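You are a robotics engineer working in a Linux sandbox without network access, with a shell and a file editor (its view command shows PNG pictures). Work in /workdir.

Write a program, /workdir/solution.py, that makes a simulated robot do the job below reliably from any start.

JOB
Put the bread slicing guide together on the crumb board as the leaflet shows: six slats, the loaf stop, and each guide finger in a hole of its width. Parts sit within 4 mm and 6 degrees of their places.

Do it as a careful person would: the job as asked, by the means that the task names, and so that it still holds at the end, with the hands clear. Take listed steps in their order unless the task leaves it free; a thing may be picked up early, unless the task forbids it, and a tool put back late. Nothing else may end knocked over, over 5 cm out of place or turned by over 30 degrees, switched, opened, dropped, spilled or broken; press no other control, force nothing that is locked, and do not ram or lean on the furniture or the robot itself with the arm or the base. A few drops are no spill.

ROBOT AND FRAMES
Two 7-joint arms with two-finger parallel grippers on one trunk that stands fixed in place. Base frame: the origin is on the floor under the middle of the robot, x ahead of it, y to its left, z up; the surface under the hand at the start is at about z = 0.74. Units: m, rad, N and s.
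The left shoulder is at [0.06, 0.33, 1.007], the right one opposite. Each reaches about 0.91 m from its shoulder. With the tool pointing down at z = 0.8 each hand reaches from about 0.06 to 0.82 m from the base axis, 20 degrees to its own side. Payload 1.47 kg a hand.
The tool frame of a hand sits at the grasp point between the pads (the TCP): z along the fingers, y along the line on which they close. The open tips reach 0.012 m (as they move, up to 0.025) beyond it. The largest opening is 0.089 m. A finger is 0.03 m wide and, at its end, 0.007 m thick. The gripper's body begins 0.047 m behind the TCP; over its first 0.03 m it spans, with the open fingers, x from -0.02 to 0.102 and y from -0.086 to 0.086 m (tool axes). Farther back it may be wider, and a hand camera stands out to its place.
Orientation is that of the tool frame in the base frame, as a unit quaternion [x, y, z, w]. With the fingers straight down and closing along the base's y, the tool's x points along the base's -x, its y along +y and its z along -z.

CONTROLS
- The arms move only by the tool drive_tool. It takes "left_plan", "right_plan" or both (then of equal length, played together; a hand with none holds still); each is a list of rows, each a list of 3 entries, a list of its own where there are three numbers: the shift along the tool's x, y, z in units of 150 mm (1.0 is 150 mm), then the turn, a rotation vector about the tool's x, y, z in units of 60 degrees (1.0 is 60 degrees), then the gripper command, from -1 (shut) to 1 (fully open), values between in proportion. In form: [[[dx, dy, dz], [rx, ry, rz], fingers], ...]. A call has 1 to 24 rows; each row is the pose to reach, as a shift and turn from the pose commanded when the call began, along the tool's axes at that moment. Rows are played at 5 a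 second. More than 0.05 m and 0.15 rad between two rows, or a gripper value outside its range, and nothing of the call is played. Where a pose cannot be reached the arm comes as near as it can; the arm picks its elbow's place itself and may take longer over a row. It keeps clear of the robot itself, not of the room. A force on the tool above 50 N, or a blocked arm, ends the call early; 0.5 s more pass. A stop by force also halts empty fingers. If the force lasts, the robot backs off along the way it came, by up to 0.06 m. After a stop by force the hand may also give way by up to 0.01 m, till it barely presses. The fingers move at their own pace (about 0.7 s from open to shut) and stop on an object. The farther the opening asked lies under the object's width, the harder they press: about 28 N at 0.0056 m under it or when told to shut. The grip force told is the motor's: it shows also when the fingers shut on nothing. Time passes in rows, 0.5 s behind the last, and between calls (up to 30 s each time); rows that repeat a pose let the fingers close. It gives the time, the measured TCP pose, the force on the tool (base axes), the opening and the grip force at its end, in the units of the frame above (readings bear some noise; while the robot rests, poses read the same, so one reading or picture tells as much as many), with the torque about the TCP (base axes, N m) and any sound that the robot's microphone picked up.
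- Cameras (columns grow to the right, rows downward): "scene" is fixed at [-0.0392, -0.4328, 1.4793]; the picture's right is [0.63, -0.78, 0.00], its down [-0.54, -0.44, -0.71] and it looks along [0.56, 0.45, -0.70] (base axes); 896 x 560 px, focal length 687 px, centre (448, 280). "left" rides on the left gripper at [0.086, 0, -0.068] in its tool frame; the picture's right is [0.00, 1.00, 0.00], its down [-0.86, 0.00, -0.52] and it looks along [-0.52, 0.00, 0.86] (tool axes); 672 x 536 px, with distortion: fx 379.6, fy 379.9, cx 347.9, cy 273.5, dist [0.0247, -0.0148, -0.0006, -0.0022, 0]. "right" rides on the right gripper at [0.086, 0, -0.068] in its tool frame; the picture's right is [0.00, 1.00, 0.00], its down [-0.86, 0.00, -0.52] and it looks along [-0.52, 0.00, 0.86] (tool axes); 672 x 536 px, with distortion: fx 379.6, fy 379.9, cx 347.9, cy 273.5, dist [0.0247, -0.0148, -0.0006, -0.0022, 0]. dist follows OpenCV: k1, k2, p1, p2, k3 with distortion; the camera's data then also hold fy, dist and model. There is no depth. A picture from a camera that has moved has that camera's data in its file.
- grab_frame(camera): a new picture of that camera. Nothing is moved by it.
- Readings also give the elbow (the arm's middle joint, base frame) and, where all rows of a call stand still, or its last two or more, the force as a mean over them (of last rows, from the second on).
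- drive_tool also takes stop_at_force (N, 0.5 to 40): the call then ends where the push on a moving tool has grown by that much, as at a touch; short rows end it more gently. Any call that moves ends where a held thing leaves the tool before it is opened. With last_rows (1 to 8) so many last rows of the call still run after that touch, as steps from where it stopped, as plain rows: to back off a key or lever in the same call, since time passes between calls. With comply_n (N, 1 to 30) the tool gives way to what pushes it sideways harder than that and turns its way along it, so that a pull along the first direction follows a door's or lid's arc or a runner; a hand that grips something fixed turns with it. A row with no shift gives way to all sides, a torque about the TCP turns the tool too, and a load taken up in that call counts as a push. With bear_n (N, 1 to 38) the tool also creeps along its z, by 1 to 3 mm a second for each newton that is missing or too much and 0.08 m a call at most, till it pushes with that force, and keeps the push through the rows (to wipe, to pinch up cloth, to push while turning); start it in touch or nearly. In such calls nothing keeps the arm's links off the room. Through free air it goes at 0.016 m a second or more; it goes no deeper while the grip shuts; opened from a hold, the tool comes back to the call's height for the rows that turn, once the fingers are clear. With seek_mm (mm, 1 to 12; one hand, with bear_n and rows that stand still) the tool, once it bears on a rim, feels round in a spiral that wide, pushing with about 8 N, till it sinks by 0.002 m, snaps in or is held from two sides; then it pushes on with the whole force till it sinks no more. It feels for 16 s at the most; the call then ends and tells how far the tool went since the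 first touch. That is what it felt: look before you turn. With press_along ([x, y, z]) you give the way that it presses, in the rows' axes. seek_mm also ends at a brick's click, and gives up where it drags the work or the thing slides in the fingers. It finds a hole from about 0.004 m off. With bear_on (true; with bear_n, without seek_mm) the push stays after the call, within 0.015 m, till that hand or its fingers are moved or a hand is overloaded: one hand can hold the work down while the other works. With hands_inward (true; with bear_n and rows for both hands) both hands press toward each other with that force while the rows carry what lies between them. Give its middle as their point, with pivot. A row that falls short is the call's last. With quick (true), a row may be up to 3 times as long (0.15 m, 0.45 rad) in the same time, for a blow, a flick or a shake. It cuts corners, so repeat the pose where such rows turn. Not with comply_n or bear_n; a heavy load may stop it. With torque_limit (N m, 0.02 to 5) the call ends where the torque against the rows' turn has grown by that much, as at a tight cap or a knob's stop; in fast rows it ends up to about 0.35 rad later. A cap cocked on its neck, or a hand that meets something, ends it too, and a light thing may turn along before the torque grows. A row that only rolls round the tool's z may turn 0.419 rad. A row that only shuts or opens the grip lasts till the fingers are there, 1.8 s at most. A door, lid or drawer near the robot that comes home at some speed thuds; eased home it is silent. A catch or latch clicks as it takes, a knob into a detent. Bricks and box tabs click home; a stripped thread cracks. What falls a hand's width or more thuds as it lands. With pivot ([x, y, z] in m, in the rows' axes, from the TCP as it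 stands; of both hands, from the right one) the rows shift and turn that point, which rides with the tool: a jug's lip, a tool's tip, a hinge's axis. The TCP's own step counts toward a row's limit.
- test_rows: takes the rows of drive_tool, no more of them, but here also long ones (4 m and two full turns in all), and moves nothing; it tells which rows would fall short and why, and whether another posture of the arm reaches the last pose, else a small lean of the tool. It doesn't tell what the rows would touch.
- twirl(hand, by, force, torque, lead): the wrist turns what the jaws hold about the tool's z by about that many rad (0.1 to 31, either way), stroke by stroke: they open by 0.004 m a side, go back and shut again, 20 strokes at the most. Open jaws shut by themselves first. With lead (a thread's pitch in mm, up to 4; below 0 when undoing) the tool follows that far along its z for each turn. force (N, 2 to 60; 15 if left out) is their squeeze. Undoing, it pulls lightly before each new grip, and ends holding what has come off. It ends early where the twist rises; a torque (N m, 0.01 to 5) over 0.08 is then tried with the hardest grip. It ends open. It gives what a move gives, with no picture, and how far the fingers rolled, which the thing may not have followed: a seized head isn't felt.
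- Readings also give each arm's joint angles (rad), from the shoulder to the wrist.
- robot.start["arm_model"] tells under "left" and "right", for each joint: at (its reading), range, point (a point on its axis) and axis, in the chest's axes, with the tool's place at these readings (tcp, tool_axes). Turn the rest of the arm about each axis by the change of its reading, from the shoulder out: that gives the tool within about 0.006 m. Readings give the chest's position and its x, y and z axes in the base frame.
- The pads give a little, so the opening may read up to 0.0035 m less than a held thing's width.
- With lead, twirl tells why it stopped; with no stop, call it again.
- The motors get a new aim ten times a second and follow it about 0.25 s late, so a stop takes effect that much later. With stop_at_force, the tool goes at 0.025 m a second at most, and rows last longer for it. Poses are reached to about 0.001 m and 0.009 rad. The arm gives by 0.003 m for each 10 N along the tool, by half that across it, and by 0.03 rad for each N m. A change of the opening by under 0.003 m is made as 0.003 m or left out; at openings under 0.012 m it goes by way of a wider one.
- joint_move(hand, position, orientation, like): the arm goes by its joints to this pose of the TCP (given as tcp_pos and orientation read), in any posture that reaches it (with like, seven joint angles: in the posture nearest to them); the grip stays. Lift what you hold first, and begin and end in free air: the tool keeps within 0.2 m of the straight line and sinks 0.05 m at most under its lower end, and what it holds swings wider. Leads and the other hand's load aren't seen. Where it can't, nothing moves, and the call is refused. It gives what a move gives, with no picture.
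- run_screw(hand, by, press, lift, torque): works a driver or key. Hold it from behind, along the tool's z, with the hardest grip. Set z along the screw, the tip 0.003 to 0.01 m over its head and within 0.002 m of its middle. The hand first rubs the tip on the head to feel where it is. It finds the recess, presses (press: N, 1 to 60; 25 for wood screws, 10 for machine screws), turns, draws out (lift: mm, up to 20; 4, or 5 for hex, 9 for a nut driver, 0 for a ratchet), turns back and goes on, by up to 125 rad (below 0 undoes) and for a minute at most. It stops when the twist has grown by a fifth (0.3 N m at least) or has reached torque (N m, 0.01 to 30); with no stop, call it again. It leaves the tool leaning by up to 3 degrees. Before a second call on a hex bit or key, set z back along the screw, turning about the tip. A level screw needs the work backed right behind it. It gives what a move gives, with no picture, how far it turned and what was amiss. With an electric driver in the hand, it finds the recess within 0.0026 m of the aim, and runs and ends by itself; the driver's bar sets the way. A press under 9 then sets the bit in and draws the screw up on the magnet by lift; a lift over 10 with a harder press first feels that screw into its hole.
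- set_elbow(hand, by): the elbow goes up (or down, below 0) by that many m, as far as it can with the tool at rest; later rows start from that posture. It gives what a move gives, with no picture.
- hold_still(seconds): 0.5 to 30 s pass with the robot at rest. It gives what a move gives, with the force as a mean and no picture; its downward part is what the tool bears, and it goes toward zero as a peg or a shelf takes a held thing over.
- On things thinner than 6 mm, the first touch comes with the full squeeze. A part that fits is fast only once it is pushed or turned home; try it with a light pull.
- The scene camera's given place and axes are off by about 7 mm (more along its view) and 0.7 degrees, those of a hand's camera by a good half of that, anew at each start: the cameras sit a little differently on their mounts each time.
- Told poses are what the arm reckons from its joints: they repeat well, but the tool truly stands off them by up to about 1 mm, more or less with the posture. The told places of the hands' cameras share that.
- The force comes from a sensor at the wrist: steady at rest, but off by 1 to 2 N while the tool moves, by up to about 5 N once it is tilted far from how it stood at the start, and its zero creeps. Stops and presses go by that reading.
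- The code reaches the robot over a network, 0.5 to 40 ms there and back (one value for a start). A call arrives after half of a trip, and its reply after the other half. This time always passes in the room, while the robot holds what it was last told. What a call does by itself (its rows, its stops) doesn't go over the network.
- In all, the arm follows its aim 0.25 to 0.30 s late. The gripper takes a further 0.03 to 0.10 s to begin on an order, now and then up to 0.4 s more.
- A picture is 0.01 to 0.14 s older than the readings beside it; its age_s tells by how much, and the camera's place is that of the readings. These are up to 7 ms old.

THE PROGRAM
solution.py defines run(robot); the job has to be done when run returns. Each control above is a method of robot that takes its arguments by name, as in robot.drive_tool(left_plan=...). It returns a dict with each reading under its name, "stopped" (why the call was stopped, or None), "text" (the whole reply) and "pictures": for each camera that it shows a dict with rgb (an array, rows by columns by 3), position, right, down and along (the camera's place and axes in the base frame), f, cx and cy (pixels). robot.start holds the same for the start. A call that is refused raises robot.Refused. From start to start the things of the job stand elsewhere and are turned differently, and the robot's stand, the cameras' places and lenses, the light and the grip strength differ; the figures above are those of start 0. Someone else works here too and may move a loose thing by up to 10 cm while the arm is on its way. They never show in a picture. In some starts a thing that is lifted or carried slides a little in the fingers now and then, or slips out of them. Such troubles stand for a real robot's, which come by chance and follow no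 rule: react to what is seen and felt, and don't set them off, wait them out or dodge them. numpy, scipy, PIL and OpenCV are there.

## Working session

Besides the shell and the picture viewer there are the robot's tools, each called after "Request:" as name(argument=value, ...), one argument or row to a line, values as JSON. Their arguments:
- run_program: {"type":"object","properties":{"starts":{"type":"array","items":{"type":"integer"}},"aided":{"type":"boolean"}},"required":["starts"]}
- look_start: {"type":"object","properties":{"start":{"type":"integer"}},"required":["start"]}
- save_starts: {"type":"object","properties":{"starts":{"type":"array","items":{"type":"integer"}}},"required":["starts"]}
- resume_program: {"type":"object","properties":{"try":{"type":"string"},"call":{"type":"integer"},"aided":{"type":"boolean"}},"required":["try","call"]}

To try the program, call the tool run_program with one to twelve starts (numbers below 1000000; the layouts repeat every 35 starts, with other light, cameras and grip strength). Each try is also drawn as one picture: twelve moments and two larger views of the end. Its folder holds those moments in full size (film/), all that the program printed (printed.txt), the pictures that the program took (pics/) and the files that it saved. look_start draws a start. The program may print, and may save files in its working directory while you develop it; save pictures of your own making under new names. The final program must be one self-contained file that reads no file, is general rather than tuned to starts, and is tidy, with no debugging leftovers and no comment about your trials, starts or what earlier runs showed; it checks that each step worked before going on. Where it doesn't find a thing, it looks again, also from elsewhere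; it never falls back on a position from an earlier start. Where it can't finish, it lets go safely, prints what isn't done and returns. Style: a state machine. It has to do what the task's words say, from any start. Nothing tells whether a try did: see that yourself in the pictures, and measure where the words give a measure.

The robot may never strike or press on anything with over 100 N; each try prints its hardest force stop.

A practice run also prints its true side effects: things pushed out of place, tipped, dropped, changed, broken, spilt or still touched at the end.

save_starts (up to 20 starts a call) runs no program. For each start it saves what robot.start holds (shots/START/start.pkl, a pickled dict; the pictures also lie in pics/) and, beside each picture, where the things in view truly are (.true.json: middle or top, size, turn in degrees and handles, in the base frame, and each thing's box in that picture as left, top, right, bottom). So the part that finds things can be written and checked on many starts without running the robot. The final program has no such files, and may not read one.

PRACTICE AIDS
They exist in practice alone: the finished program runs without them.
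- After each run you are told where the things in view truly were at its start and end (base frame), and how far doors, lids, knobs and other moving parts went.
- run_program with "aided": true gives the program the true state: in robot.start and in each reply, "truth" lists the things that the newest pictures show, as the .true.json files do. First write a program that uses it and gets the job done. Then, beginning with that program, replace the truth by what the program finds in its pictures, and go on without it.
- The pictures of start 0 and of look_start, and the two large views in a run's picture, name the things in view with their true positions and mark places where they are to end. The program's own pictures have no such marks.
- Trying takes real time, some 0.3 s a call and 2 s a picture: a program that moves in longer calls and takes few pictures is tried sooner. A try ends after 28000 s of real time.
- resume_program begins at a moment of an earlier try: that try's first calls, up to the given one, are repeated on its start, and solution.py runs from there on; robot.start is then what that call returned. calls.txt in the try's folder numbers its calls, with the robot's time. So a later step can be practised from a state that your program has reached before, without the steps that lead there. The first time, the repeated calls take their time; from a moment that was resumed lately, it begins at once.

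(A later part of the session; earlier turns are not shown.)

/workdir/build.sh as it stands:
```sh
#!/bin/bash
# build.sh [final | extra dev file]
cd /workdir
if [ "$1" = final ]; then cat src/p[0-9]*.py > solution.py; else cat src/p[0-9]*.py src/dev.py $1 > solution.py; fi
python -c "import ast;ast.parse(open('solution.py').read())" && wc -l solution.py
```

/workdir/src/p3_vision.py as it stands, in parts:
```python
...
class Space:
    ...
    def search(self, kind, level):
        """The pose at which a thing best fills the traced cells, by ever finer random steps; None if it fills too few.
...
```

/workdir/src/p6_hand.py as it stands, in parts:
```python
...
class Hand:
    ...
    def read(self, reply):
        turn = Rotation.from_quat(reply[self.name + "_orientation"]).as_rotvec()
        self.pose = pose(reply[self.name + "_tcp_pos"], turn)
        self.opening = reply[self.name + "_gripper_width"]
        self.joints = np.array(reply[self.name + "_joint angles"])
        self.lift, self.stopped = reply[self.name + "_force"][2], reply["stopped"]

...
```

```bash
cd /workdir && python - <<'EOF'
import re,glob
for f in sorted(glob.glob('runs/031_start*/dev.txt')):
    L=open(f).read().split('\n')
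    for i,l in enumerate(L):
        if '] insert (' in l:
            nxt=next((x for x in L[i+1:] if re.search(r'\] (release|carry|recover)',x)),'')
            if 'release' not in nxt:
                j=max(k for k in range(i) if '] choose' in L[k]); e=next(k for k in range(i,len(L)) if '] release' in L[k])
                print(f)
                for x in L[j:e+1]:
                    if re.search('choose|T held|feel|crumb|measure slat',x) : print('   ',x[:190])
EOF
```

```text
runs/031_start215/dev.txt
    [193 306s] choose (0.6) right slat [0.404, -0.28, 0.746] up[-0.0, 0.0, -1.0] -> step 2 [-10.0, 0.0, 2] lean 10 cost 1.16 open 54 grasp [-0.   -4.33 24.64] skew 0
    [197 341s]   measure slat [-0.22  0.04  0.25  0.02  0.    0.1 ] support 0.92 (38 of 41)
    [197 341s]   measure slat [-0.2   0.04  0.25  0.02  0.    0.16] support 0.90 (37 of 41)
    [200 348s]   measure slat [ 0.17  0.13 -0.12 -0.02 -0.   -0.08] support 0.99 (41 of 42)
    [200 348s]   measure slat [ 0.18  0.13 -0.13 -0.02  0.   -0.09] support 0.99 (41 of 42)
    [215 365s]   T held [ 0.31 -0.6  24.43] believed [-0.02  0.   25.02] tilt 0
    [215 365s]   measure slat [ 0.1  -0.04  0.71 -0.34 -0.02  0.  ] support 1.00 (41 of 41)
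    [215 365s]   measure slat [ 0.11 -0.03  0.71 -0.38 -0.18  0.  ] support 1.00 (41 of 41)
    [215 365s]   measure slat [ 0.11 -0.03  0.71 -0.38 -0.18  0.  ] support 1.00 (41 of 41)
    [215 365s]   measure crumb board [ 0.28  0.22 -0.05 -0.06  0.07  0.  ] support 1.00 (181 of 181)
    [215 365s]   measure crumb board [ 0.28  0.22 -0.04 -0.06  0.07  0.  ] support 1.00 (181 of 181)
    [218 371s]   T held [-0.14 -0.48 24.19] believed [ 0.06  0.1  24.32] tilt 1
    [218 371s]   measure crumb board [ 0.07  0.14 -0.35 -0.01 -0.   -0.04] support 1.00 (139 of 139)
    [218 371s]   measure crumb board [ 0.07  0.14 -0.35 -0.02 -0.   -0.04] support 1.00 (139 of 139)
    [222 375s]   feel: off goal [ 0.2 -0.6 21. ] force [-0.1 -0.4 -0.2] width 24.1
    [226 379s]   T held [ 0.1   0.32 24.32] believed [ 0.06  0.1  24.32] tilt 2
    [226 379s]   measure slat [ 0.13  0.18 -0.56  0.25  0.01  0.02] support 0.83 (34 of 41)
    [226 379s]   measure slat [-0.03  0.09  0.58  1.42  0.3   0.18] support 0.87 (36 of 41)
    [226 379s]   measure slat [-0.03  0.11  0.53  1.37  0.3   0.18] support 0.87 (36 of 41)
    [226 379s]   measure crumb board [-0.   -0.45 -0.47 -0.03  0.03  0.06] support 1.00 (183 of 183)
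    [226 379s]   measure crumb board [-0.   -0.45 -0.47 -0.03  0.03  0.06] support 1.00 (183 of 183)
    [230 387s]   T held [-0.44 -0.07 24.02] believed [ 0.25  0.07 23.77] tilt 0
    [230 387s]   measure crumb board [-0.26 -0.08 -0.54 -0.13  0.09  0.  ] support 1.00 (141 of 141)
    [230 387s]   measure crumb board [-0.26 -0.08 -0.54 -0.13  0.09  0.  ] support 1.00 (141 of 141)
    [234 391s]   feel: off goal [ 0.3  0.4 11.8] force [-0.5 -0.4  0.4] width 24.1
runs/031_start3/dev.txt
    [54 71s] choose (0.5) left slat [0.478, 0.289, 0.746] up[-0.0, 0.0, -1.0] -> step 2 [-88.0, 0.0, 2] lean 0 cost 0.49 open 54 grasp [-0.   -0.   22.42] skew 0
    [58 105s]   measure slat [-0.25 -0.18 -0.07 -0.01 -0.    0.3 ] support 1.00 (42 of 41)
    [58 105s]   measure slat [-0.25 -0.18 -0.07 -0.01 -0.    0.3 ] support 1.00 (42 of 41)
    [61 112s]   measure slat [-0.24  0.28 -0.07 -0.03 -0.   -0.02] support 0.94 (39 of 41)
    [61 112s]   measure slat [-0.24  0.32 -0.05 -0.03 -0.   -0.01] support 0.91 (38 of 41)
    [77 131s]   T held [-0.14 -1.25 23.5 ] believed [-0.    0.   22.42] tilt 0
    [77 131s]   measure slat [-0.12  0.59 -0.78 -0.1   0.    0.09] support 0.87 (36 of 41)
    [77 131s]   measure slat [-0.12  0.6  -1.01 -0.29  0.06  0.1 ] support 0.85 (35 of 41)
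    [77 131s]   measure slat [-0.12  0.6  -1.   -0.29  0.06  0.1 ] support 0.85 (35 of 41)
    [77 131s]   measure crumb board [-0.86  0.73 -0.67  0.04  0.03  0.07] support 1.00 (229 of 229)
    [77 131s]   measure crumb board [-0.86  0.73 -0.67  0.04  0.03  0.07] support 1.00 (229 of 229)
    [80 137s]   T held [ 0.39 -0.55 22.7 ] believed [-0.59  0.12 23.2 ] tilt 0
    [80 137s]   measure crumb board [ 0.23 -0.23 -0.58  0.03 -0.04 -0.02] support 1.00 (133 of 133)
    [80 137s]   measure crumb board [ 0.23 -0.23 -0.58  0.03 -0.04 -0.02] support 1.00 (133 of 133)
    [84 141s]   feel: off goal [-0.1  0.  20. ] force [-0.5  0.6 -0.2] width 23.9
    [88 144s]   T held [ 0.26 -1.1  23.1 ] believed [-0.59  0.12 23.2 ] tilt 3
    [88 144s]   measure slat [ 0.12 -0.11 -1.02  0.71 -0.03  0.  ] support 0.76 (31 of 42)
    [88 144s]   measure slat [-0.03 -0.1   0.34  3.34 -0.1   0.16] support 0.83 (34 of 42)
    [88 144s]   measure slat [-0.03 -0.1   0.34  3.34 -0.1   0.16] support 0.83 (34 of 42)
    [88 144s]   measure crumb board [-0.18  0.07 -0.58  0.01  0.06  0.01] support 1.00 (230 of 230)
    [88 144s]   measure crumb board [-0.18  0.07 -0.58  0.01  0.06  0.01] support 1.00 (230 of 230)
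    [91 150s]   T held [ 0.76 -0.6  22.39] believed [-0.48  0.15 22.86] tilt 1
    [91 150s]   measure crumb board [ 0.22 -0.07 -0.86  0.03 -0.02 -0.01] support 1.00 (130 of 130)
    [91 150s]   measure crumb board [ 0.22 -0.07 -0.86  0.03 -0.02 -0.01] support 1.00 (130 of 130)
    [95 155s]   feel: off goal [ 0.4 -0.6 12.6] force [-0.3  0.1  0.8] width 23.9
runs/031_start3/dev.txt
    [99 158s] choose (0.5) left slat [0.401, -0.02, 0.746] up[0.0, 0.0, 1.0] -> step 2 [-49.0, 0.0, 2] lean 10 cost 0.99 open 54 grasp [-0.   -4.33 24.64] skew 0
    [104 170s]   measure slat [-0.67 -0.1  -0.12 -0.01 -0.    0.45] support 0.83 (34 of 41)
    [104 170s]   measure slat [-0.67 -0.1  -0.14 -0.01 -0.    0.43] support 0.84 (35 of 41)
    [107 176s]   measure slat [-0.12  0.06  0.29  0.04  0.    0.03] support 1.00 (41 of 41)
    [107 176s]   measure slat [-0.12  0.05  0.29  0.04  0.    0.03] support 1.00 (41 of 41)
    [122 192s]   T held [-0.25  1.16 25.03] believed [-0.02  0.   25.02] tilt 0
    [122 192s]   measure slat [ 0.04  0.27 -0.51 -0.05 -0.02  0.13] support 1.00 (41 of 41)
    [122 192s]   measure slat [ 0.06  0.27 -0.79 -0.31 -0.13  0.13] support 1.00 (32 of 32)
    [122 192s]   measure slat [ 0.06  0.27 -0.78 -0.31 -0.13  0.13] support 1.00 (32 of 32)
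    [122 192s]   measure crumb board [ 0.26 -0.01 -0.36  0.05 -0.02  0.01] support 1.00 (169 of 169)
    [122 192s]   measure crumb board [ 0.26 -0.01 -0.36  0.05 -0.02  0.01] support 1.00 (169 of 169)
    [125 198s]   T held [-0.29  0.86 25.55] believed [ 0.16  0.04 25.57] tilt 0
    [125 198s]   measure crumb board [-0.05  0.06 -0.37  0.06 -0.05 -0.03] support 1.00 (151 of 151)
    [125 198s]   measure crumb board [-0.05  0.06 -0.36  0.05 -0.05 -0.03] support 1.00 (151 of 151)
    [129 202s]   feel: off goal [-0.4 -0.3 20.5] force [-0.6 -0.1 -0.1] width 23.9
    [133 205s]   T held [-0.4   0.31 25.32] believed [ 0.16  0.04 25.57] tilt 2
    [133 205s]   measure slat [ 0.06  0.06 -1.12  0.72 -0.03 -0.18] support 1.00 (41 of 41)
    [133 205s]   measure slat [ 0.    0.01 -0.44  1.45 -0.2  -0.15] support 1.00 (41 of 41)
    [133 205s]   measure slat [ 0.    0.01 -0.44  1.45 -0.2  -0.15] support 1.00 (41 of 41)
    [133 205s]   measure crumb board [ 0.02  0.   -0.34  0.08 -0.02  0.07] support 1.00 (212 of 212)
    [133 205s]   measure crumb board [ 0.02  0.   -0.34  0.08 -0.02  0.07] support 1.00 (212 of 212)
    [136 210s]   T held [-0.11  1.07 25.43] believed [ 0.02  0.09 26.69] tilt 2
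    [136 210s]   measure crumb board [-0.04 -0.29 -0.38  0.03 -0.06 -0.04] support 1.00 (144 of 144)
    [136 210s]   measure crumb board [-0.03 -0.29 -0.38  0.03 -0.06 -0.04] support 1.00 (144 of 144)
    [137 212s]   feel: off goal [ 0.2 -0.3 11.6] force [-0.4  0.  -0.2] width 23.9
runs/031_start3/dev.txt
    [177 266s] choose (0.5) right slat [0.402, -0.201, 0.746] up[-0.0, -0.0, 1.0] -> step 2 [29.0, 0.0, 2] lean 10 cost 1.02 open 54 grasp [ 0.    4.33 24.64] skew 0
    [181 271s]   measure slat [-0.29  0.33  0.01 -0.    0.   -0.18] support 0.80 (25 of 32)
    [181 271s]   measure slat [-0.27  0.33  0.02 -0.    0.   -0.22] support 0.80 (25 of 32)
    [184 277s]   measure slat [ 0.22 -0.02  0.27 -0.05  0.   -0.08] support 1.00 (32 of 32)
    [184 277s]   measure slat [ 0.22 -0.02  0.27 -0.05  0.   -0.08] support 1.00 (32 of 32)
    [199 294s]   T held [ 0.05  0.06 24.79] believed [-0.02  0.   25.02] tilt 0
    [199 294s]   measure slat [-0.09 -1.01  0.53  0.31  0.01 -0.09] support 0.83 (25 of 30)
    [199 294s]   measure slat [-0.06 -1.02  0.28  0.61  0.02 -0.07] support 0.83 (25 of 30)
    [199 294s]   measure slat [-0.05 -1.01  0.24  0.65  0.02 -0.06] support 0.83 (25 of 30)
    [199 294s]   measure crumb board [ 0.87 -1.6  -0.28  0.02 -0.04 -0.05] support 1.00 (259 of 259)
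    [199 294s]   measure crumb board [ 0.87 -1.6  -0.28  0.02 -0.04 -0.06] support 1.00 (259 of 259)
    [202 300s]   T held [ 0.45 -0.22 25.2 ] believed [ 1.07  0.09 24.68] tilt 1
    [202 300s]   measure crumb board [-0.17  0.26 -0.4   0.   -0.03  0.01] support 1.00 (127 of 127)
    [202 300s]   measure crumb board [-0.17  0.26 -0.4   0.01 -0.03  0.01] support 1.00 (127 of 127)
    [206 304s]   feel: off goal [-0.8 -0.5 21.9] force [-0.3 -0.1 -0.3] width 23.9
    [210 307s]   T held [ 0.15  0.36 24.83] believed [ 1.07  0.09 24.68] tilt 1
    [210 307s]   measure slat [-0.04  0.01  0.62  0.46  0.01 -0.12] support 0.84 (26 of 31)
    [210 307s]   measure slat [ 0.04  0.02 -0.17  1.23  0.02 -0.02] support 0.87 (26 of 30)
    [210 307s]   measure slat [ 0.04  0.02 -0.16  1.22  0.04 -0.02] support 0.87 (26 of 30)
    [210 307s]   measure crumb board [-0.05 -0.04 -0.51  0.   -0.04  0.  ] support 1.00 (260 of 260)
    [210 307s]   measure crumb board [-0.05 -0.04 -0.5   0.   -0.04  0.  ] support 1.00 (260 of 260)
    [213 313s]   T held [ 0.51  0.04 25.36] believed [ 1.17  0.13 24.07] tilt 0
    [213 313s]   measure crumb board [-0.05 -0.19 -0.42 -0.   -0.05  0.01] support 0.99 (129 of 130)
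    [213 313s]   measure crumb board [-0.05 -0.19 -0.42 -0.01 -0.06  0.01] support 0.99 (129 of 130)
    [217 318s]   feel: off goal [-0.1 -0.1 12. ] force [-0.4 -0.2  0.6] width 23.9
```

```bash
cd /workdir && ./build.sh final && mkdir -p bak/v9 && cp src/*.py bak/v9/ && cp solution.py bak/v9/solution_final.py && awk 'length>120' solution.py | wc -l && diff solution.py bak/v8/solution_final.py; python -c "import solution"; cat checkends.py; cat endviews.py
```

```text
1936 solution.py
0
1609d1608
< LOAD_VIEWS = np.array(list(itertools.product((0, 0.02, -0.02), (0, 0.05, -0.05, 0.1, -0.1))))
1816,1819c1815,1816
<         aside = unit(high[:3, 1] * [1, 1, 0])
<         views = drawn_in(hand, shifted(high, LOAD_VIEWS @ [np.cross(aside, UP), aside]))
<         alike = boxes.colours == seat.kind.colour
<         ground = boxes.grown(np.where(alike, 0.004, -0.002)[:, None])
---
>         views = drawn_in(hand, shifted(high, np.outer((0, 0.05, -0.05, 0.1, -0.1), unit(high[:3, 1] * [1, 1, 0]))))
>         alike = Boxes(*(field[boxes.colours == seat.kind.colour] for field in boxes)).grown(0.004)
1822,1826c1819,1821
<             place, eye = view @ hand.load.pose, (view @ hand.told_mount)[:3, 3]
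<             outline, _, lines, _ = edge_points(seat.kind, carry(invert(place), eye))
<             entries = ground.entries(eye, carry(place, outline))
<             lost = np.isfinite(entries.min(1)) * np.where(alike, 1, 0.25)[entries.argmin(1)]
<             return np.average(lost, weights=1 / np.bincount(lines)[lines]) + 3 * length(view[:3, 3] - high[:3, 3])
---
>             outline = carry(view @ hand.load.pose, seat.kind.corners)
>             hits = alike.entries((view @ hand.told_mount)[:3, 3], outline)
>             return np.isfinite(hits).any(1).mean() + 3 * length(view[:3, 3] - high[:3, 3])
1829c1824
<         for view in sorted(views[free_room(hand, views, hand.body(), obstacles) > 0.005], key=blur)[:5] + [hover]:
---
>         for view in sorted(views[free_room(hand, views, hand.body(), obstacles) > 0.005], key=blur) + [hover]:
from off import *
K=dict(s=SLAT,l=STOP,n=NARROW,m=MEDIUM,w=WIDE)
for line in open(sys.argv[1]):
    n,rest=line.split(' ',1); items=[x.split() for x in rest.split(';')]
    P=lambda it:pose([float(v) for v in it[1:4]],UP*np.radians(float(it[4])))
    sc=Scene(); sc.board.pose=P(items[0]); d=[];a=[];used=set()
    for it in items[1:]:
        s=min((s for s in sc.seats if s.kind is K[it[0]]),key=lambda s:difference(s.pose,P(it))[0]); used.add(s)
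        d.append(1e3*difference(s.pose,P(it))[0]); a.append(np.degrees(difference(s.pose,P(it)@HALF_TURNS)[1].min()))
    print(n,'distinct seats',len(used),'max off %.1f mm %.0f deg'%(max(d),max(a)))
import sys,glob,cv2,numpy as np,re
run=sys.argv[1]; back=[int(x) for x in sys.argv[2].split(',')]; part=slice(*[int(x) for x in sys.argv[3].split(':')])
tiles=[]
for d in sorted(glob.glob(f'runs/{run}_start*'),key=lambda d:int(d.split('start')[-1]))[part]:
    fs=sorted((f for f in glob.glob(d+'/pics/*.png') if 'scene' not in f),key=lambda f:int(f.split('/')[-1].split('_')[0]))
    for b in back:
        im=cv2.imread(fs[-b])[20:440,90:610].copy()
        cv2.putText(im,d.split('_')[-1]+' '+fs[-b].split('/')[-1][:-4],(5,20),0,.6,(0,0,255),2); tiles.append(im)
while len(tiles)%4: tiles.append(tiles[0]*0)
cv2.imwrite('pics/'+(sys.argv[4] if len(sys.argv)>4 else 'r')+'.png',np.vstack([np.hstack(tiles[i:i+4]) for i in range(0,len(tiles),4)]))
```

Request:
run_program(
  starts=[247,248,249,252,253,255,257,258,260,261,262,263],
)

```text
start 247: the program ran to its end; ended at 1320 s after 938 calls; force stops 0; side effects: none; picture: runs/032_start247/film.png
truly, at the start (base frame, m): crumb board middle [0.561, 0.022, 0.756], turned -96.0 degrees; board slat middle [0.407, 0.082, 0.746], turned 168.0 degrees; board slat middle [0.4, -0.201, 0.746], turned -10.0 degrees; board slat middle [0.487, 0.255, 0.746], turned -66.0 degrees; board slat middle [0.465, -0.335, 0.746], turned -71.0 degrees; board slat middle [0.51, 0.411, 0.746], turned 73.0 degrees; board slat middle [0.737, -0.433, 0.746], turned 101.0 degrees; loaf stop middle [0.727, 0.031, 0.78], turned 17.0 degrees; narrow guide finger middle [0.727, -0.247, 0.798], turned -78.0 degrees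; narrow guide finger middle [0.659, -0.2, 0.798], turned -78.0 degrees; medium guide finger middle [0.714, -0.189, 0.798], turned -78.0 degrees; medium guide finger middle [0.739, -0.306, 0.798], turned -78.0 degrees; wide guide finger middle [0.684, -0.318, 0.798], turned -78.0 degrees; wide guide finger middle [0.672, -0.259, 0.798], turned -78.0 degrees; narrow guide finger middle [0.624, 0.228, 0.798], turned -87.0 degrees; narrow guide finger middle [0.68, 0.231, 0.798], turned -87.0 degrees
truly, at the end (base frame, m): crumb board middle [0.562, 0.022, 0.756], turned -96.0 degrees; board slat middle [0.567, 0.071, 0.766], turned -96.0 degrees; board slat middle [0.555, -0.046, 0.766], turned -96.0 degrees; board slat middle [0.563, 0.032, 0.766], turned 84.0 degrees; board slat middle [0.559, -0.007, 0.766], turned -96.0 degrees; board slat middle [0.571, 0.11, 0.766], turned -96.0 degrees; board slat middle [0.551, -0.084, 0.766], turned 84.0 degrees; loaf stop middle [0.573, 0.141, 0.79], turned 84.0 degrees; narrow guide finger middle [0.492, 0.131, 0.802], turned -96.0 degrees; narrow guide finger middle [0.49, 0.115, 0.802], turned -96.0 degrees; medium guide finger middle [0.487, 0.074, 0.802], turned 84.0 degrees; medium guide finger middle [0.488, 0.096, 0.802], turned -96.0 degrees; wide guide finger middle [0.484, 0.048, 0.802], turned -96.0 degrees; wide guide finger middle [0.64, 0.002, 0.802], turned 84.0 degrees; narrow guide finger middle [0.651, 0.115, 0.802], turned 84.0 degrees; narrow guide finger middle [0.649, 0.099, 0.802], turned 84.0 degrees
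The slicing guide is put together.

start 248: the program ran to its end; ended at 1304 s after 918 calls; force stops 0; side effects: none; picture: runs/032_start248/film.png
truly, at the start (base frame, m): crumb board middle [0.588, -0.014, 0.756], turned -90.0 degrees; board slat middle [0.401, -0.021, 0.746], turned 160.0 degrees; board slat middle [0.402, -0.201, 0.746], turned 171.0 degrees; board slat middle [0.478, 0.288, 0.746], turned -90.0 degrees; board slat middle [0.488, -0.25, 0.746], turned -12.0 degrees; board slat middle [0.525, 0.422, 0.746], turned 14.0 degrees; board slat middle [0.547, -0.253, 0.746], turned 0.0 degrees; loaf stop middle [0.719, 0.055, 0.78], turned 2.0 degrees; narrow guide finger middle [0.712, -0.304, 0.798], turned -83.0 degrees; narrow guide finger middle [0.65, -0.251, 0.798], turned -83.0 degrees; medium guide finger middle [0.705, -0.245, 0.798], turned -83.0 degrees; medium guide finger middle [0.72, -0.364, 0.798], turned -83.0 degrees; wide guide finger middle [0.664, -0.371, 0.798], turned -83.0 degrees; wide guide finger middle [0.657, -0.311, 0.798], turned -83.0 degrees; narrow guide finger middle [0.675, 0.255, 0.798], turned -86.0 degrees; narrow guide finger middle [0.731, 0.258, 0.798], turned -86.0 degrees
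truly, at the end (base frame, m): crumb board middle [0.588, -0.014, 0.756], turned -90.0 degrees; board slat middle [0.587, 0.074, 0.766], turned -89.0 degrees; board slat middle [0.588, -0.043, 0.766], turned -89.0 degrees; board slat middle [0.588, 0.035, 0.766], turned 90.0 degrees; board slat middle [0.588, -0.004, 0.766], turned 90.0 degrees; board slat middle [0.589, -0.082, 0.766], turned 91.0 degrees; board slat middle [0.589, -0.121, 0.766], turned 90.0 degrees; loaf stop middle [0.588, 0.105, 0.79], turned -90.0 degrees; narrow guide finger middle [0.507, 0.086, 0.803], turned 90.0 degrees; narrow guide finger middle [0.507, 0.07, 0.802], turned -90.0 degrees; medium guide finger middle [0.508, 0.029, 0.802], turned -90.0 degrees; medium guide finger middle [0.507, 0.051, 0.802], turned -90.0 degrees; wide guide finger middle [0.668, -0.026, 0.802], turned 90.0 degrees; wide guide finger middle [0.508, 0.003, 0.802], turned -90.0 degrees; narrow guide finger middle [0.667, 0.071, 0.802], turned 90.0 degrees; narrow guide finger middle [0.667, 0.087, 0.802], turned -90.0 degrees
The slicing guide is put together.

start 249: the program ran to its end; ended at 1328 s after 931 calls; force stops 0; side effects: none; picture: runs/032_start249/film.png
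truly, at the start (base frame, m): crumb board middle [0.518, 0.119, 0.756], turned 86.0 degrees; board slat middle [0.351, -0.032, 0.746], turned 171.0 degrees; board slat middle [0.386, -0.231, 0.746], turned 179.0 degrees; board slat middle [0.522, 0.379, 0.746], turned -44.0 degrees; board slat middle [0.446, -0.173, 0.746], turned 8.0 degrees; board slat middle [0.376, 0.158, 0.746], turned 3.0 degrees; board slat middle [0.55, -0.181, 0.746], turned -174.0 degrees; loaf stop middle [0.66, 0.043, 0.78], turned -7.0 degrees; narrow guide finger middle [0.684, -0.152, 0.798], turned -83.0 degrees; narrow guide finger middle [0.621, -0.1, 0.798], turned -83.0 degrees; medium guide finger middle [0.676, -0.093, 0.798], turned -83.0 degrees; medium guide finger middle [0.691, -0.212, 0.798], turned -83.0 degrees; wide guide finger middle [0.635, -0.219, 0.798], turned -83.0 degrees; wide guide finger middle [0.628, -0.159, 0.798], turned -83.0 degrees; narrow guide finger middle [0.657, 0.326, 0.798], turned -92.0 degrees; narrow guide finger middle [0.713, 0.324, 0.798], turned -92.0 degrees
truly, at the end (base frame, m): crumb board middle [0.519, 0.119, 0.756], turned 86.0 degrees; board slat middle [0.515, 0.07, 0.766], turned -94.0 degrees; board slat middle [0.524, 0.186, 0.766], turned -94.0 degrees; board slat middle [0.517, 0.109, 0.766], turned 86.0 degrees; board slat middle [0.527, 0.225, 0.766], turned 86.0 degrees; board slat middle [0.512, 0.031, 0.766], turned -94.0 degrees; board slat middle [0.521, 0.148, 0.766], turned 85.0 degrees; loaf stop middle [0.509, 0.0, 0.79], turned -94.0 degrees; narrow guide finger middle [0.591, 0.012, 0.802], turned -94.0 degrees; narrow guide finger middle [0.431, 0.024, 0.802], turned 86.0 degrees; medium guide finger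 middle [0.434, 0.059, 0.802], turned 86.0 degrees; medium guide finger middle [0.593, 0.047, 0.802], turned 86.0 degrees; wide guide finger middle [0.439, 0.136, 0.802], turned 86.0 degrees; wide guide finger middle [0.437, 0.107, 0.802], turned 86.0 degrees; narrow guide finger middle [0.592, 0.028, 0.802], turned -94.0 degrees; narrow guide finger middle [0.432, 0.04, 0.802], turned -94.0 degrees
The slicing guide is put together.

start 252: the program ran to its end; ended at 1590 s after 1065 calls; force stops 0; side effects: none; picture: runs/032_start252/film.png
truly, at the start (base frame, m): crumb board middle [0.53, 0.093, 0.756], turned 149.0 degrees; board slat middle [0.507, 0.51, 0.746], turned 112.0 degrees; board slat middle [0.427, -0.191, 0.746], turned 147.0 degrees; board slat middle [0.466, 0.354, 0.746], turned -25.0 degrees; board slat middle [0.531, -0.184, 0.746], turned -160.0 degrees; board slat middle [0.565, 0.365, 0.746], turned -22.0 degrees; board slat middle [0.794, -0.215, 0.746], turned 146.0 degrees; loaf stop middle [0.734, 0.002, 0.78], turned 9.0 degrees; narrow guide finger middle [0.672, -0.209, 0.798], turned -88.0 degrees; narrow guide finger middle [0.614, -0.151, 0.798], turned -88.0 degrees; medium guide finger middle [0.67, -0.149, 0.798], turned -88.0 degrees; medium guide finger middle [0.675, -0.269, 0.798], turned -88.0 degrees; wide guide finger middle [0.619, -0.271, 0.798], turned -88.0 degrees; wide guide finger middle [0.616, -0.211, 0.798], turned -88.0 degrees; narrow guide finger middle [0.713, 0.303, 0.798], turned -83.0 degrees; narrow guide finger middle [0.768, 0.309, 0.798], turned -83.0 degrees
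truly, at the end (base frame, m): crumb board middle [0.53, 0.093, 0.756], turned 149.0 degrees; board slat middle [0.572, 0.067, 0.766], turned 149.0 degrees; board slat middle [0.606, 0.047, 0.766], turned -31.0 degrees; board slat middle [0.505, 0.107, 0.766], turned 149.0 degrees; board slat middle [0.539, 0.088, 0.766], turned 149.0 degrees; board slat middle [0.472, 0.128, 0.766], turned -31.0 degrees; board slat middle [0.439, 0.148, 0.766], turned 149.0 degrees; loaf stop middle [0.632, 0.031, 0.79], turned -31.0 degrees; narrow guide finger middle [0.575, -0.028, 0.802], turned 149.0 degrees; narrow guide finger middle [0.645, 0.118, 0.802], turned 149.0 degrees; medium guide finger middle [0.545, -0.009, 0.802], turned 149.0 degrees; medium guide finger middle [0.526, 0.002, 0.802], turned 149.0 degrees; wide guide finger middle [0.504, 0.015, 0.802], turned 149.0 degrees; wide guide finger middle [0.479, 0.03, 0.802], turned -31.0 degrees; narrow guide finger middle [0.562, -0.019, 0.802], turned -31.0 degrees; narrow guide finger middle [0.658, 0.109, 0.802], turned -32.0 degrees
carry: the left hand did not get there: stopped in row 6 (left hand): the held thing left the tool; the commanded pose is now the measured one
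carry: the right hand did not get there: stopped in row 10 (right hand): the held thing left the tool; the commanded pose is now the measured one
The slicing guide is put together.

start 253: the program ran to its end; ended at 1527 s after 1061 calls; force stops 0; side effects: none; picture: runs/032_start253/film.png
truly, at the start (base frame, m): crumb board middle [0.492, 0.064, 0.756], turned -86.0 degrees; board slat middle [0.405, 0.322, 0.746], turned 26.0 degrees; board slat middle [0.306, -0.205, 0.746], turned 11.0 degrees; board slat middle [0.317, 0.029, 0.746], turned 36.0 degrees; board slat middle [0.394, -0.172, 0.746], turned -8.0 degrees; board slat middle [0.672, 0.434, 0.746], turned -174.0 degrees; board slat middle [0.448, -0.177, 0.746], turned -1.0 degrees; loaf stop middle [0.636, 0.117, 0.78], turned -5.0 degrees; narrow guide finger middle [0.615, -0.199, 0.798], turned -75.0 degrees; narrow guide finger middle [0.545, -0.156, 0.798], turned -75.0 degrees; medium guide finger middle [0.599, -0.141, 0.798], turned -75.0 degrees; medium guide finger middle [0.631, -0.257, 0.798], turned -75.0 degrees; wide guide finger middle [0.577, -0.272, 0.798], turned -75.0 degrees; wide guide finger middle [0.561, -0.214, 0.798], turned -75.0 degrees; narrow guide finger middle [0.535, 0.306, 0.798], turned -89.0 degrees; narrow guide finger middle [0.591, 0.306, 0.798], turned -89.0 degrees
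truly, at the end (base frame, m): crumb board middle [0.492, 0.064, 0.756], turned -86.0 degrees; board slat middle [0.489, 0.113, 0.766], turned 94.0 degrees; board slat middle [0.498, -0.004, 0.766], turned -86.0 degrees; board slat middle [0.486, 0.152, 0.766], turned -86.0 degrees; board slat middle [0.5, -0.043, 0.766], turned -86.0 degrees; board slat middle [0.494, 0.035, 0.766], turned 94.0 degrees; board slat middle [0.492, 0.073, 0.766], turned -86.0 degrees; loaf stop middle [0.484, 0.182, 0.79], turned -86.0 degrees; narrow guide finger middle [0.406, 0.142, 0.802], turned 94.0 degrees; narrow guide finger middle [0.405, 0.158, 0.803], turned -86.0 degrees; medium guide finger middle [0.408, 0.124, 0.802], turned 94.0 degrees; medium guide finger middle [0.409, 0.101, 0.802], turned -86.0 degrees; wide guide finger middle [0.412, 0.075, 0.802], turned -86.0 degrees; wide guide finger middle [0.573, 0.057, 0.802], turned -85.0 degrees; narrow guide finger middle [0.565, 0.155, 0.802], turned -86.0 degrees; narrow guide finger middle [0.564, 0.171, 0.802], turned 94.0 degrees
align: the left hand did not get there: stopped in row 4 (left hand): the held thing left the tool; the commanded pose is now the measured one
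The slicing guide is put together.

start 255: the program ran to its end; ended at 1255 s after 886 calls; force stops 0; side effects: none; picture: runs/032_start255/film.png
truly, at the start (base frame, m): crumb board middle [0.538, 0.112, 0.756], turned -85.0 degrees; board slat middle [0.454, 0.327, 0.746], turned -60.0 degrees; board slat middle [0.453, -0.074, 0.746], turned -91.0 degrees; board slat middle [0.369, 0.194, 0.746], turned 11.0 degrees; board slat middle [0.365, -0.227, 0.746], turned 27.0 degrees; board slat middle [0.507, 0.468, 0.746], turned -151.0 degrees; board slat middle [0.493, -0.227, 0.746], turned -20.0 degrees; loaf stop middle [0.673, 0.059, 0.78], turned -4.0 degrees; narrow guide finger middle [0.662, -0.175, 0.798], turned -89.0 degrees; narrow guide finger middle [0.605, -0.116, 0.798], turned -89.0 degrees; medium guide finger middle [0.661, -0.115, 0.798], turned -89.0 degrees; medium guide finger middle [0.663, -0.235, 0.798], turned -89.0 degrees; wide guide finger middle [0.607, -0.236, 0.798], turned -89.0 degrees; wide guide finger middle [0.606, -0.176, 0.798], turned -89.0 degrees; narrow guide finger middle [0.626, 0.328, 0.798], turned -100.0 degrees; narrow guide finger middle [0.681, 0.318, 0.798], turned -100.0 degrees
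truly, at the end (base frame, m): crumb board middle [0.538, 0.112, 0.756], turned -86.0 degrees; board slat middle [0.535, 0.161, 0.766], turned 94.0 degrees; board slat middle [0.541, 0.084, 0.766], turned -86.0 degrees; board slat middle [0.546, 0.005, 0.766], turned -86.0 degrees; board slat middle [0.531, 0.199, 0.766], turned 94.0 degrees; board slat middle [0.538, 0.122, 0.766], turned 94.0 degrees; board slat middle [0.544, 0.045, 0.766], turned -86.0 degrees; loaf stop middle [0.529, 0.231, 0.79], turned 94.0 degrees; narrow guide finger middle [0.452, 0.19, 0.802], turned 94.0 degrees; narrow guide finger middle [0.451, 0.206, 0.802], turned -86.0 degrees; medium guide finger middle [0.453, 0.172, 0.802], turned -86.0 degrees; medium guide finger middle [0.455, 0.149, 0.802], turned -86.0 degrees; wide guide finger middle [0.459, 0.094, 0.802], turned 94.0 degrees; wide guide finger middle [0.457, 0.124, 0.802], turned -86.0 degrees; narrow guide finger middle [0.61, 0.219, 0.802], turned 94.0 degrees; narrow guide finger middle [0.612, 0.203, 0.802], turned 94.0 degrees
The slicing guide is put together.

start 257: the program ran to its end; ended at 1368 s after 942 calls; force stops 0; side effects: none; picture: runs/032_start257/film.png
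truly, at the start (base frame, m): crumb board middle [0.536, 0.091, 0.756], turned -88.0 degrees; board slat middle [0.371, 0.092, 0.746], turned -10.0 degrees; board slat middle [0.36, -0.145, 0.746], turned -147.0 degrees; board slat middle [0.474, 0.5, 0.746], turned -113.0 degrees; board slat middle [0.503, -0.189, 0.746], turned -129.0 degrees; board slat middle [0.434, 0.367, 0.746], turned -139.0 degrees; board slat middle [0.57, -0.361, 0.746], turned -64.0 degrees; loaf stop middle [0.677, 0.14, 0.78], turned 15.0 degrees; narrow guide finger middle [0.707, -0.165, 0.798], turned -77.0 degrees; narrow guide finger middle [0.639, -0.12, 0.798], turned -77.0 degrees; medium guide finger middle [0.694, -0.107, 0.798], turned -77.0 degrees; medium guide finger middle [0.721, -0.224, 0.798], turned -77.0 degrees; wide guide finger middle [0.667, -0.237, 0.798], turned -77.0 degrees; wide guide finger middle [0.653, -0.178, 0.798], turned -77.0 degrees; narrow guide finger middle [0.62, 0.351, 0.798], turned -73.0 degrees; narrow guide finger middle [0.674, 0.367, 0.798], turned -73.0 degrees
truly, at the end (base frame, m): crumb board middle [0.536, 0.091, 0.756], turned -88.0 degrees; board slat middle [0.54, -0.016, 0.766], turned -88.0 degrees; board slat middle [0.536, 0.101, 0.766], turned 92.0 degrees; board slat middle [0.538, 0.062, 0.766], turned 92.0 degrees; board slat middle [0.538, 0.023, 0.766], turned 92.0 degrees; board slat middle [0.534, 0.179, 0.766], turned -88.0 degrees; board slat middle [0.535, 0.14, 0.766], turned 92.0 degrees; loaf stop middle [0.533, 0.21, 0.79], turned -88.0 degrees; narrow guide finger middle [0.453, 0.173, 0.802], turned 92.0 degrees; narrow guide finger middle [0.453, 0.19, 0.803], turned 92.0 degrees; medium guide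 finger middle [0.454, 0.154, 0.802], turned 92.0 degrees; medium guide finger middle [0.455, 0.132, 0.802], turned -88.0 degrees; wide guide finger middle [0.456, 0.106, 0.802], turned 92.0 degrees; wide guide finger middle [0.457, 0.077, 0.802], turned -88.0 degrees; narrow guide finger middle [0.613, 0.195, 0.802], turned 92.0 degrees; narrow guide finger middle [0.613, 0.179, 0.802], turned 92.0 degrees
The slicing guide is put together.

start 258: the program ran to its end; ended at 1531 s after 1040 calls; force stops 0; side effects: none; picture: runs/032_start258/film.png
truly, at the start (base frame, m): crumb board middle [0.592, 0.059, 0.756], turned -100.0 degrees; board slat middle [0.418, 0.181, 0.746], turned -178.0 degrees; board slat middle [0.495, -0.169, 0.746], turned -112.0 degrees; board slat middle [0.5, 0.321, 0.746], turned -11.0 degrees; board slat middle [0.488, -0.273, 0.746], turned 101.0 degrees; board slat middle [0.577, 0.319, 0.746], turned -176.0 degrees; board slat middle [0.626, -0.364, 0.746], turned -99.0 degrees; loaf stop middle [0.739, 0.053, 0.78], turned 3.0 degrees; narrow guide finger middle [0.697, -0.218, 0.798], turned -91.0 degrees; narrow guide finger middle [0.643, -0.157, 0.798], turned -91.0 degrees; medium guide finger middle [0.699, -0.158, 0.798], turned -91.0 degrees; medium guide finger middle [0.696, -0.278, 0.798], turned -91.0 degrees; wide guide finger middle [0.64, -0.277, 0.798], turned -91.0 degrees; wide guide finger middle [0.641, -0.217, 0.798], turned -91.0 degrees; narrow guide finger middle [0.658, 0.26, 0.798], turned -84.0 degrees; narrow guide finger middle [0.714, 0.265, 0.798], turned -84.0 degrees
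truly, at the end (base frame, m): crumb board middle [0.592, 0.059, 0.756], turned -100.0 degrees; board slat middle [0.609, 0.146, 0.766], turned -101.0 degrees; board slat middle [0.601, 0.107, 0.766], turned -100.0 degrees; board slat middle [0.58, -0.008, 0.766], turned 79.0 degrees; board slat middle [0.594, 0.069, 0.766], turned -100.0 degrees; board slat middle [0.587, 0.03, 0.766], turned -100.0 degrees; board slat middle [0.573, -0.046, 0.766], turned 79.0 degrees; loaf stop middle [0.614, 0.176, 0.79], turned 80.0 degrees; narrow guide finger middle [0.529, 0.157, 0.802], turned 80.0 degrees; narrow guide finger middle [0.532, 0.174, 0.802], turned -100.0 degrees; medium guide finger middle [0.525, 0.139, 0.802], turned 80.0 degrees; medium guide finger middle [0.521, 0.117, 0.802], turned 80.0 degrees; wide guide finger middle [0.511, 0.063, 0.802], turned -100.0 degrees; wide guide finger middle [0.517, 0.091, 0.802], turned -100.0 degrees; narrow guide finger middle [0.689, 0.144, 0.802], turned -101.0 degrees; narrow guide finger middle [0.686, 0.129, 0.802], turned 80.0 degrees
approach: the slat is not where it was
carry: the right hand did not get there: stopped in row 6 (right hand): the held thing left the tool; the commanded pose is now the measured one
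The slicing guide is put together.

start 260: the program ran to its end; ended at 1415 s after 995 calls; force stops 0; side effects: none; picture: runs/032_start260/film.png
truly, at the start (base frame, m): crumb board middle [0.592, 0.072, 0.756], turned -90.0 degrees; board slat middle [0.426, 0.211, 0.746], turned 20.0 degrees; board slat middle [0.485, -0.249, 0.746], turned -171.0 degrees; board slat middle [0.438, 0.381, 0.746], turned -12.0 degrees; board slat middle [0.425, -0.042, 0.746], turned -153.0 degrees; board slat middle [0.542, 0.395, 0.746], turned -28.0 degrees; board slat middle [0.592, -0.166, 0.746], turned 2.0 degrees; loaf stop middle [0.75, 0.091, 0.78], turned -18.0 degrees; narrow guide finger middle [0.715, -0.185, 0.798], turned -96.0 degrees; narrow guide finger middle [0.666, -0.119, 0.798], turned -96.0 degrees; medium guide finger middle [0.721, -0.125, 0.798], turned -96.0 degrees; medium guide finger middle [0.708, -0.244, 0.798], turned -96.0 degrees; wide guide finger middle [0.652, -0.238, 0.798], turned -96.0 degrees; wide guide finger middle [0.659, -0.179, 0.798], turned -96.0 degrees; narrow guide finger middle [0.673, 0.332, 0.798], turned -100.0 degrees; narrow guide finger middle [0.728, 0.323, 0.798], turned -100.0 degrees
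truly, at the end (base frame, m): crumb board middle [0.592, 0.072, 0.756], turned -90.0 degrees; board slat middle [0.591, 0.004, 0.766], turned -91.0 degrees; board slat middle [0.592, 0.043, 0.766], turned 90.0 degrees; board slat middle [0.592, 0.121, 0.766], turned 90.0 degrees; board slat middle [0.593, 0.16, 0.766], turned -91.0 degrees; board slat middle [0.591, -0.035, 0.766], turned 90.0 degrees; board slat middle [0.592, 0.082, 0.766], turned 89.0 degrees; loaf stop middle [0.592, 0.191, 0.79], turned -91.0 degrees; narrow guide finger middle [0.512, 0.173, 0.802], turned 90.0 degrees; narrow guide finger middle [0.512, 0.158, 0.802], turned -90.0 degrees; medium guide finger middle [0.512, 0.138, 0.802], turned 90.0 degrees; medium guide finger middle [0.512, 0.117, 0.802], turned 90.0 degrees; wide guide finger middle [0.512, 0.091, 0.802], turned -90.0 degrees; wide guide finger middle [0.511, 0.061, 0.802], turned 90.0 degrees; narrow guide finger middle [0.673, 0.172, 0.802], turned 90.0 degrees; narrow guide finger middle [0.672, 0.156, 0.802], turned 90.0 degrees
carry: the left hand did not get there: stopped in row 9 (left hand): the held thing left the tool; the commanded pose is now the measured one
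The slicing guide is put together.

start 261: the program ran to its end; ended at 1305 s after 919 calls; force stops 0; side effects: none; picture: runs/032_start261/film.png
truly, at the start (base frame, m): crumb board middle [0.538, -0.01, 0.756], turned 162.0 degrees; board slat middle [0.437, 0.246, 0.746], turned -16.0 degrees; board slat middle [0.627, -0.232, 0.746], turned 85.0 degrees; board slat middle [0.776, 0.189, 0.746], turned -17.0 degrees; board slat middle [0.862, -0.338, 0.746], turned 139.0 degrees; board slat middle [0.512, 0.222, 0.746], turned 5.0 degrees; board slat middle [0.485, -0.306, 0.746], turned 154.0 degrees; loaf stop middle [0.736, -0.08, 0.78], turned 12.0 degrees; narrow guide finger middle [0.663, -0.389, 0.798], turned -111.0 degrees; narrow guide finger middle [0.632, -0.313, 0.798], turned -111.0 degrees; medium guide finger middle [0.685, -0.332, 0.798], turned -111.0 degrees; medium guide finger middle [0.642, -0.445, 0.798], turned -111.0 degrees; wide guide finger middle [0.59, -0.425, 0.798], turned -111.0 degrees; wide guide finger middle [0.611, -0.369, 0.798], turned -111.0 degrees; narrow guide finger middle [0.621, 0.219, 0.798], turned -97.0 degrees; narrow guide finger middle [0.677, 0.212, 0.798], turned -97.0 degrees
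truly, at the end (base frame, m): crumb board middle [0.538, -0.01, 0.756], turned 162.0 degrees; board slat middle [0.622, -0.036, 0.766], turned -18.0 degrees; board slat middle [0.547, -0.013, 0.766], turned 162.0 degrees; board slat middle [0.473, 0.011, 0.766], turned 163.0 degrees; board slat middle [0.436, 0.023, 0.766], turned 162.0 degrees; board slat middle [0.585, -0.025, 0.766], turned 162.0 degrees; board slat middle [0.511, -0.001, 0.766], turned 162.0 degrees; loaf stop middle [0.651, -0.046, 0.79], turned -18.0 degrees; narrow guide finger middle [0.594, -0.112, 0.802], turned 162.0 degrees; narrow guide finger middle [0.61, -0.116, 0.802], turned 162.0 degrees; medium guide finger middle [0.577, -0.106, 0.802], turned 162.0 degrees; medium guide finger middle [0.604, 0.053, 0.802], turned 163.0 degrees; wide guide finger middle [0.502, -0.083, 0.802], turned -18.0 degrees; wide guide finger middle [0.551, 0.07, 0.802], turned -18.0 degrees; narrow guide finger middle [0.658, 0.036, 0.803], turned -18.0 degrees; narrow guide finger middle [0.643, 0.041, 0.802], turned 163.0 degrees
The slicing guide is put together.

start 262: the program ran to its end; ended at 1505 s after 1051 calls; force stops 0; side effects: none; picture: runs/032_start262/film.png
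truly, at the start (base frame, m): crumb board middle [0.433, 0.094, 0.756], turned -83.0 degrees; board slat middle [0.376, 0.34, 0.746], turned 90.0 degrees; board slat middle [0.304, -0.228, 0.746], turned -50.0 degrees; board slat middle [0.387, 0.409, 0.746], turned 82.0 degrees; board slat middle [0.764, -0.096, 0.746], turned 173.0 degrees; board slat middle [0.266, 0.134, 0.746], turned 19.0 degrees; board slat middle [0.409, -0.231, 0.746], turned 6.0 degrees; loaf stop middle [0.596, 0.159, 0.78], turned -6.0 degrees; narrow guide finger middle [0.58, -0.184, 0.798], turned -84.0 degrees; narrow guide finger middle [0.518, -0.13, 0.798], turned -84.0 degrees; medium guide finger middle [0.574, -0.124, 0.798], turned -84.0 degrees; medium guide finger middle [0.586, -0.244, 0.798], turned -84.0 degrees; wide guide finger middle [0.53, -0.249, 0.798], turned -84.0 degrees; wide guide finger middle [0.524, -0.19, 0.798], turned -84.0 degrees; narrow guide finger middle [0.492, 0.34, 0.798], turned -97.0 degrees; narrow guide finger middle [0.548, 0.333, 0.798], turned -97.0 degrees
truly, at the end (base frame, m): crumb board middle [0.433, 0.094, 0.756], turned -83.0 degrees; board slat middle [0.436, 0.066, 0.766], turned -83.0 degrees; board slat middle [0.422, 0.182, 0.766], turned 97.0 degrees; board slat middle [0.432, 0.104, 0.766], turned -83.0 degrees; board slat middle [0.446, -0.012, 0.766], turned -83.0 degrees; board slat middle [0.427, 0.143, 0.766], turned -83.0 degrees; board slat middle [0.442, 0.027, 0.766], turned -83.0 degrees; loaf stop middle [0.418, 0.212, 0.79], turned -83.0 degrees; narrow guide finger middle [0.343, 0.169, 0.802], turned 97.0 degrees; narrow guide finger middle [0.34, 0.185, 0.802], turned -83.0 degrees; medium guide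 finger middle [0.345, 0.15, 0.802], turned 97.0 degrees; medium guide finger middle [0.348, 0.128, 0.802], turned 97.0 degrees; wide guide finger middle [0.351, 0.102, 0.802], turned 97.0 degrees; wide guide finger middle [0.514, 0.092, 0.802], turned -83.0 degrees; narrow guide finger middle [0.499, 0.205, 0.802], turned -83.0 degrees; narrow guide finger middle [0.501, 0.189, 0.802], turned -83.0 degrees
The slicing guide is put together.

start 263: the program ran to its end; ended at 1259 s after 884 calls; force stops 0; side effects: none; picture: runs/032_start263/film.png
truly, at the start (base frame, m): crumb board middle [0.538, 0.063, 0.756], turned 175.0 degrees; board slat middle [0.582, 0.225, 0.746], turned 91.0 degrees; board slat middle [0.454, -0.095, 0.746], turned 79.0 degrees; board slat middle [0.443, 0.271, 0.746], turned -24.0 degrees; board slat middle [0.658, -0.334, 0.746], turned 114.0 degrees; board slat middle [0.778, 0.309, 0.746], turned 23.0 degrees; board slat middle [0.587, -0.173, 0.746], turned -179.0 degrees; loaf stop middle [0.775, 0.123, 0.78], turned -4.0 degrees; narrow guide finger middle [0.711, -0.17, 0.798], turned -104.0 degrees; narrow guide finger middle [0.671, -0.099, 0.798], turned -104.0 degrees; medium guide finger middle [0.725, -0.112, 0.798], turned -104.0 degrees; medium guide finger middle [0.697, -0.229, 0.798], turned -104.0 degrees; wide guide finger middle [0.642, -0.215, 0.798], turned -104.0 degrees; wide guide finger middle [0.657, -0.157, 0.798], turned -104.0 degrees; narrow guide finger middle [0.608, 0.368, 0.798], turned -65.0 degrees; narrow guide finger middle [0.659, 0.392, 0.798], turned -65.0 degrees
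truly, at the end (base frame, m): crumb board middle [0.538, 0.063, 0.756], turned 175.0 degrees; board slat middle [0.51, 0.065, 0.766], turned -5.0 degrees; board slat middle [0.626, 0.055, 0.766], turned -5.0 degrees; board slat middle [0.47, 0.069, 0.766], turned 175.0 degrees; board slat middle [0.587, 0.058, 0.766], turned -5.0 degrees; board slat middle [0.432, 0.072, 0.766], turned 175.0 degrees; board slat middle [0.548, 0.062, 0.766], turned 175.0 degrees; loaf stop middle [0.657, 0.052, 0.79], turned -5.0 degrees; narrow guide finger middle [0.631, -0.026, 0.802], turned -5.0 degrees; narrow guide finger middle [0.615, -0.025, 0.802], turned 175.0 degrees; medium guide finger middle [0.597, -0.023, 0.802], turned -5.0 degrees; medium guide finger middle [0.574, -0.021, 0.802], turned 175.0 degrees; wide guide finger middle [0.549, -0.019, 0.802], turned 175.0 degrees; wide guide finger middle [0.519, -0.016, 0.802], turned 175.0 degrees; narrow guide finger middle [0.63, 0.135, 0.802], turned 175.0 degrees; narrow guide finger middle [0.646, 0.133, 0.803], turned -5.0 degrees
The slicing guide is put together.
```

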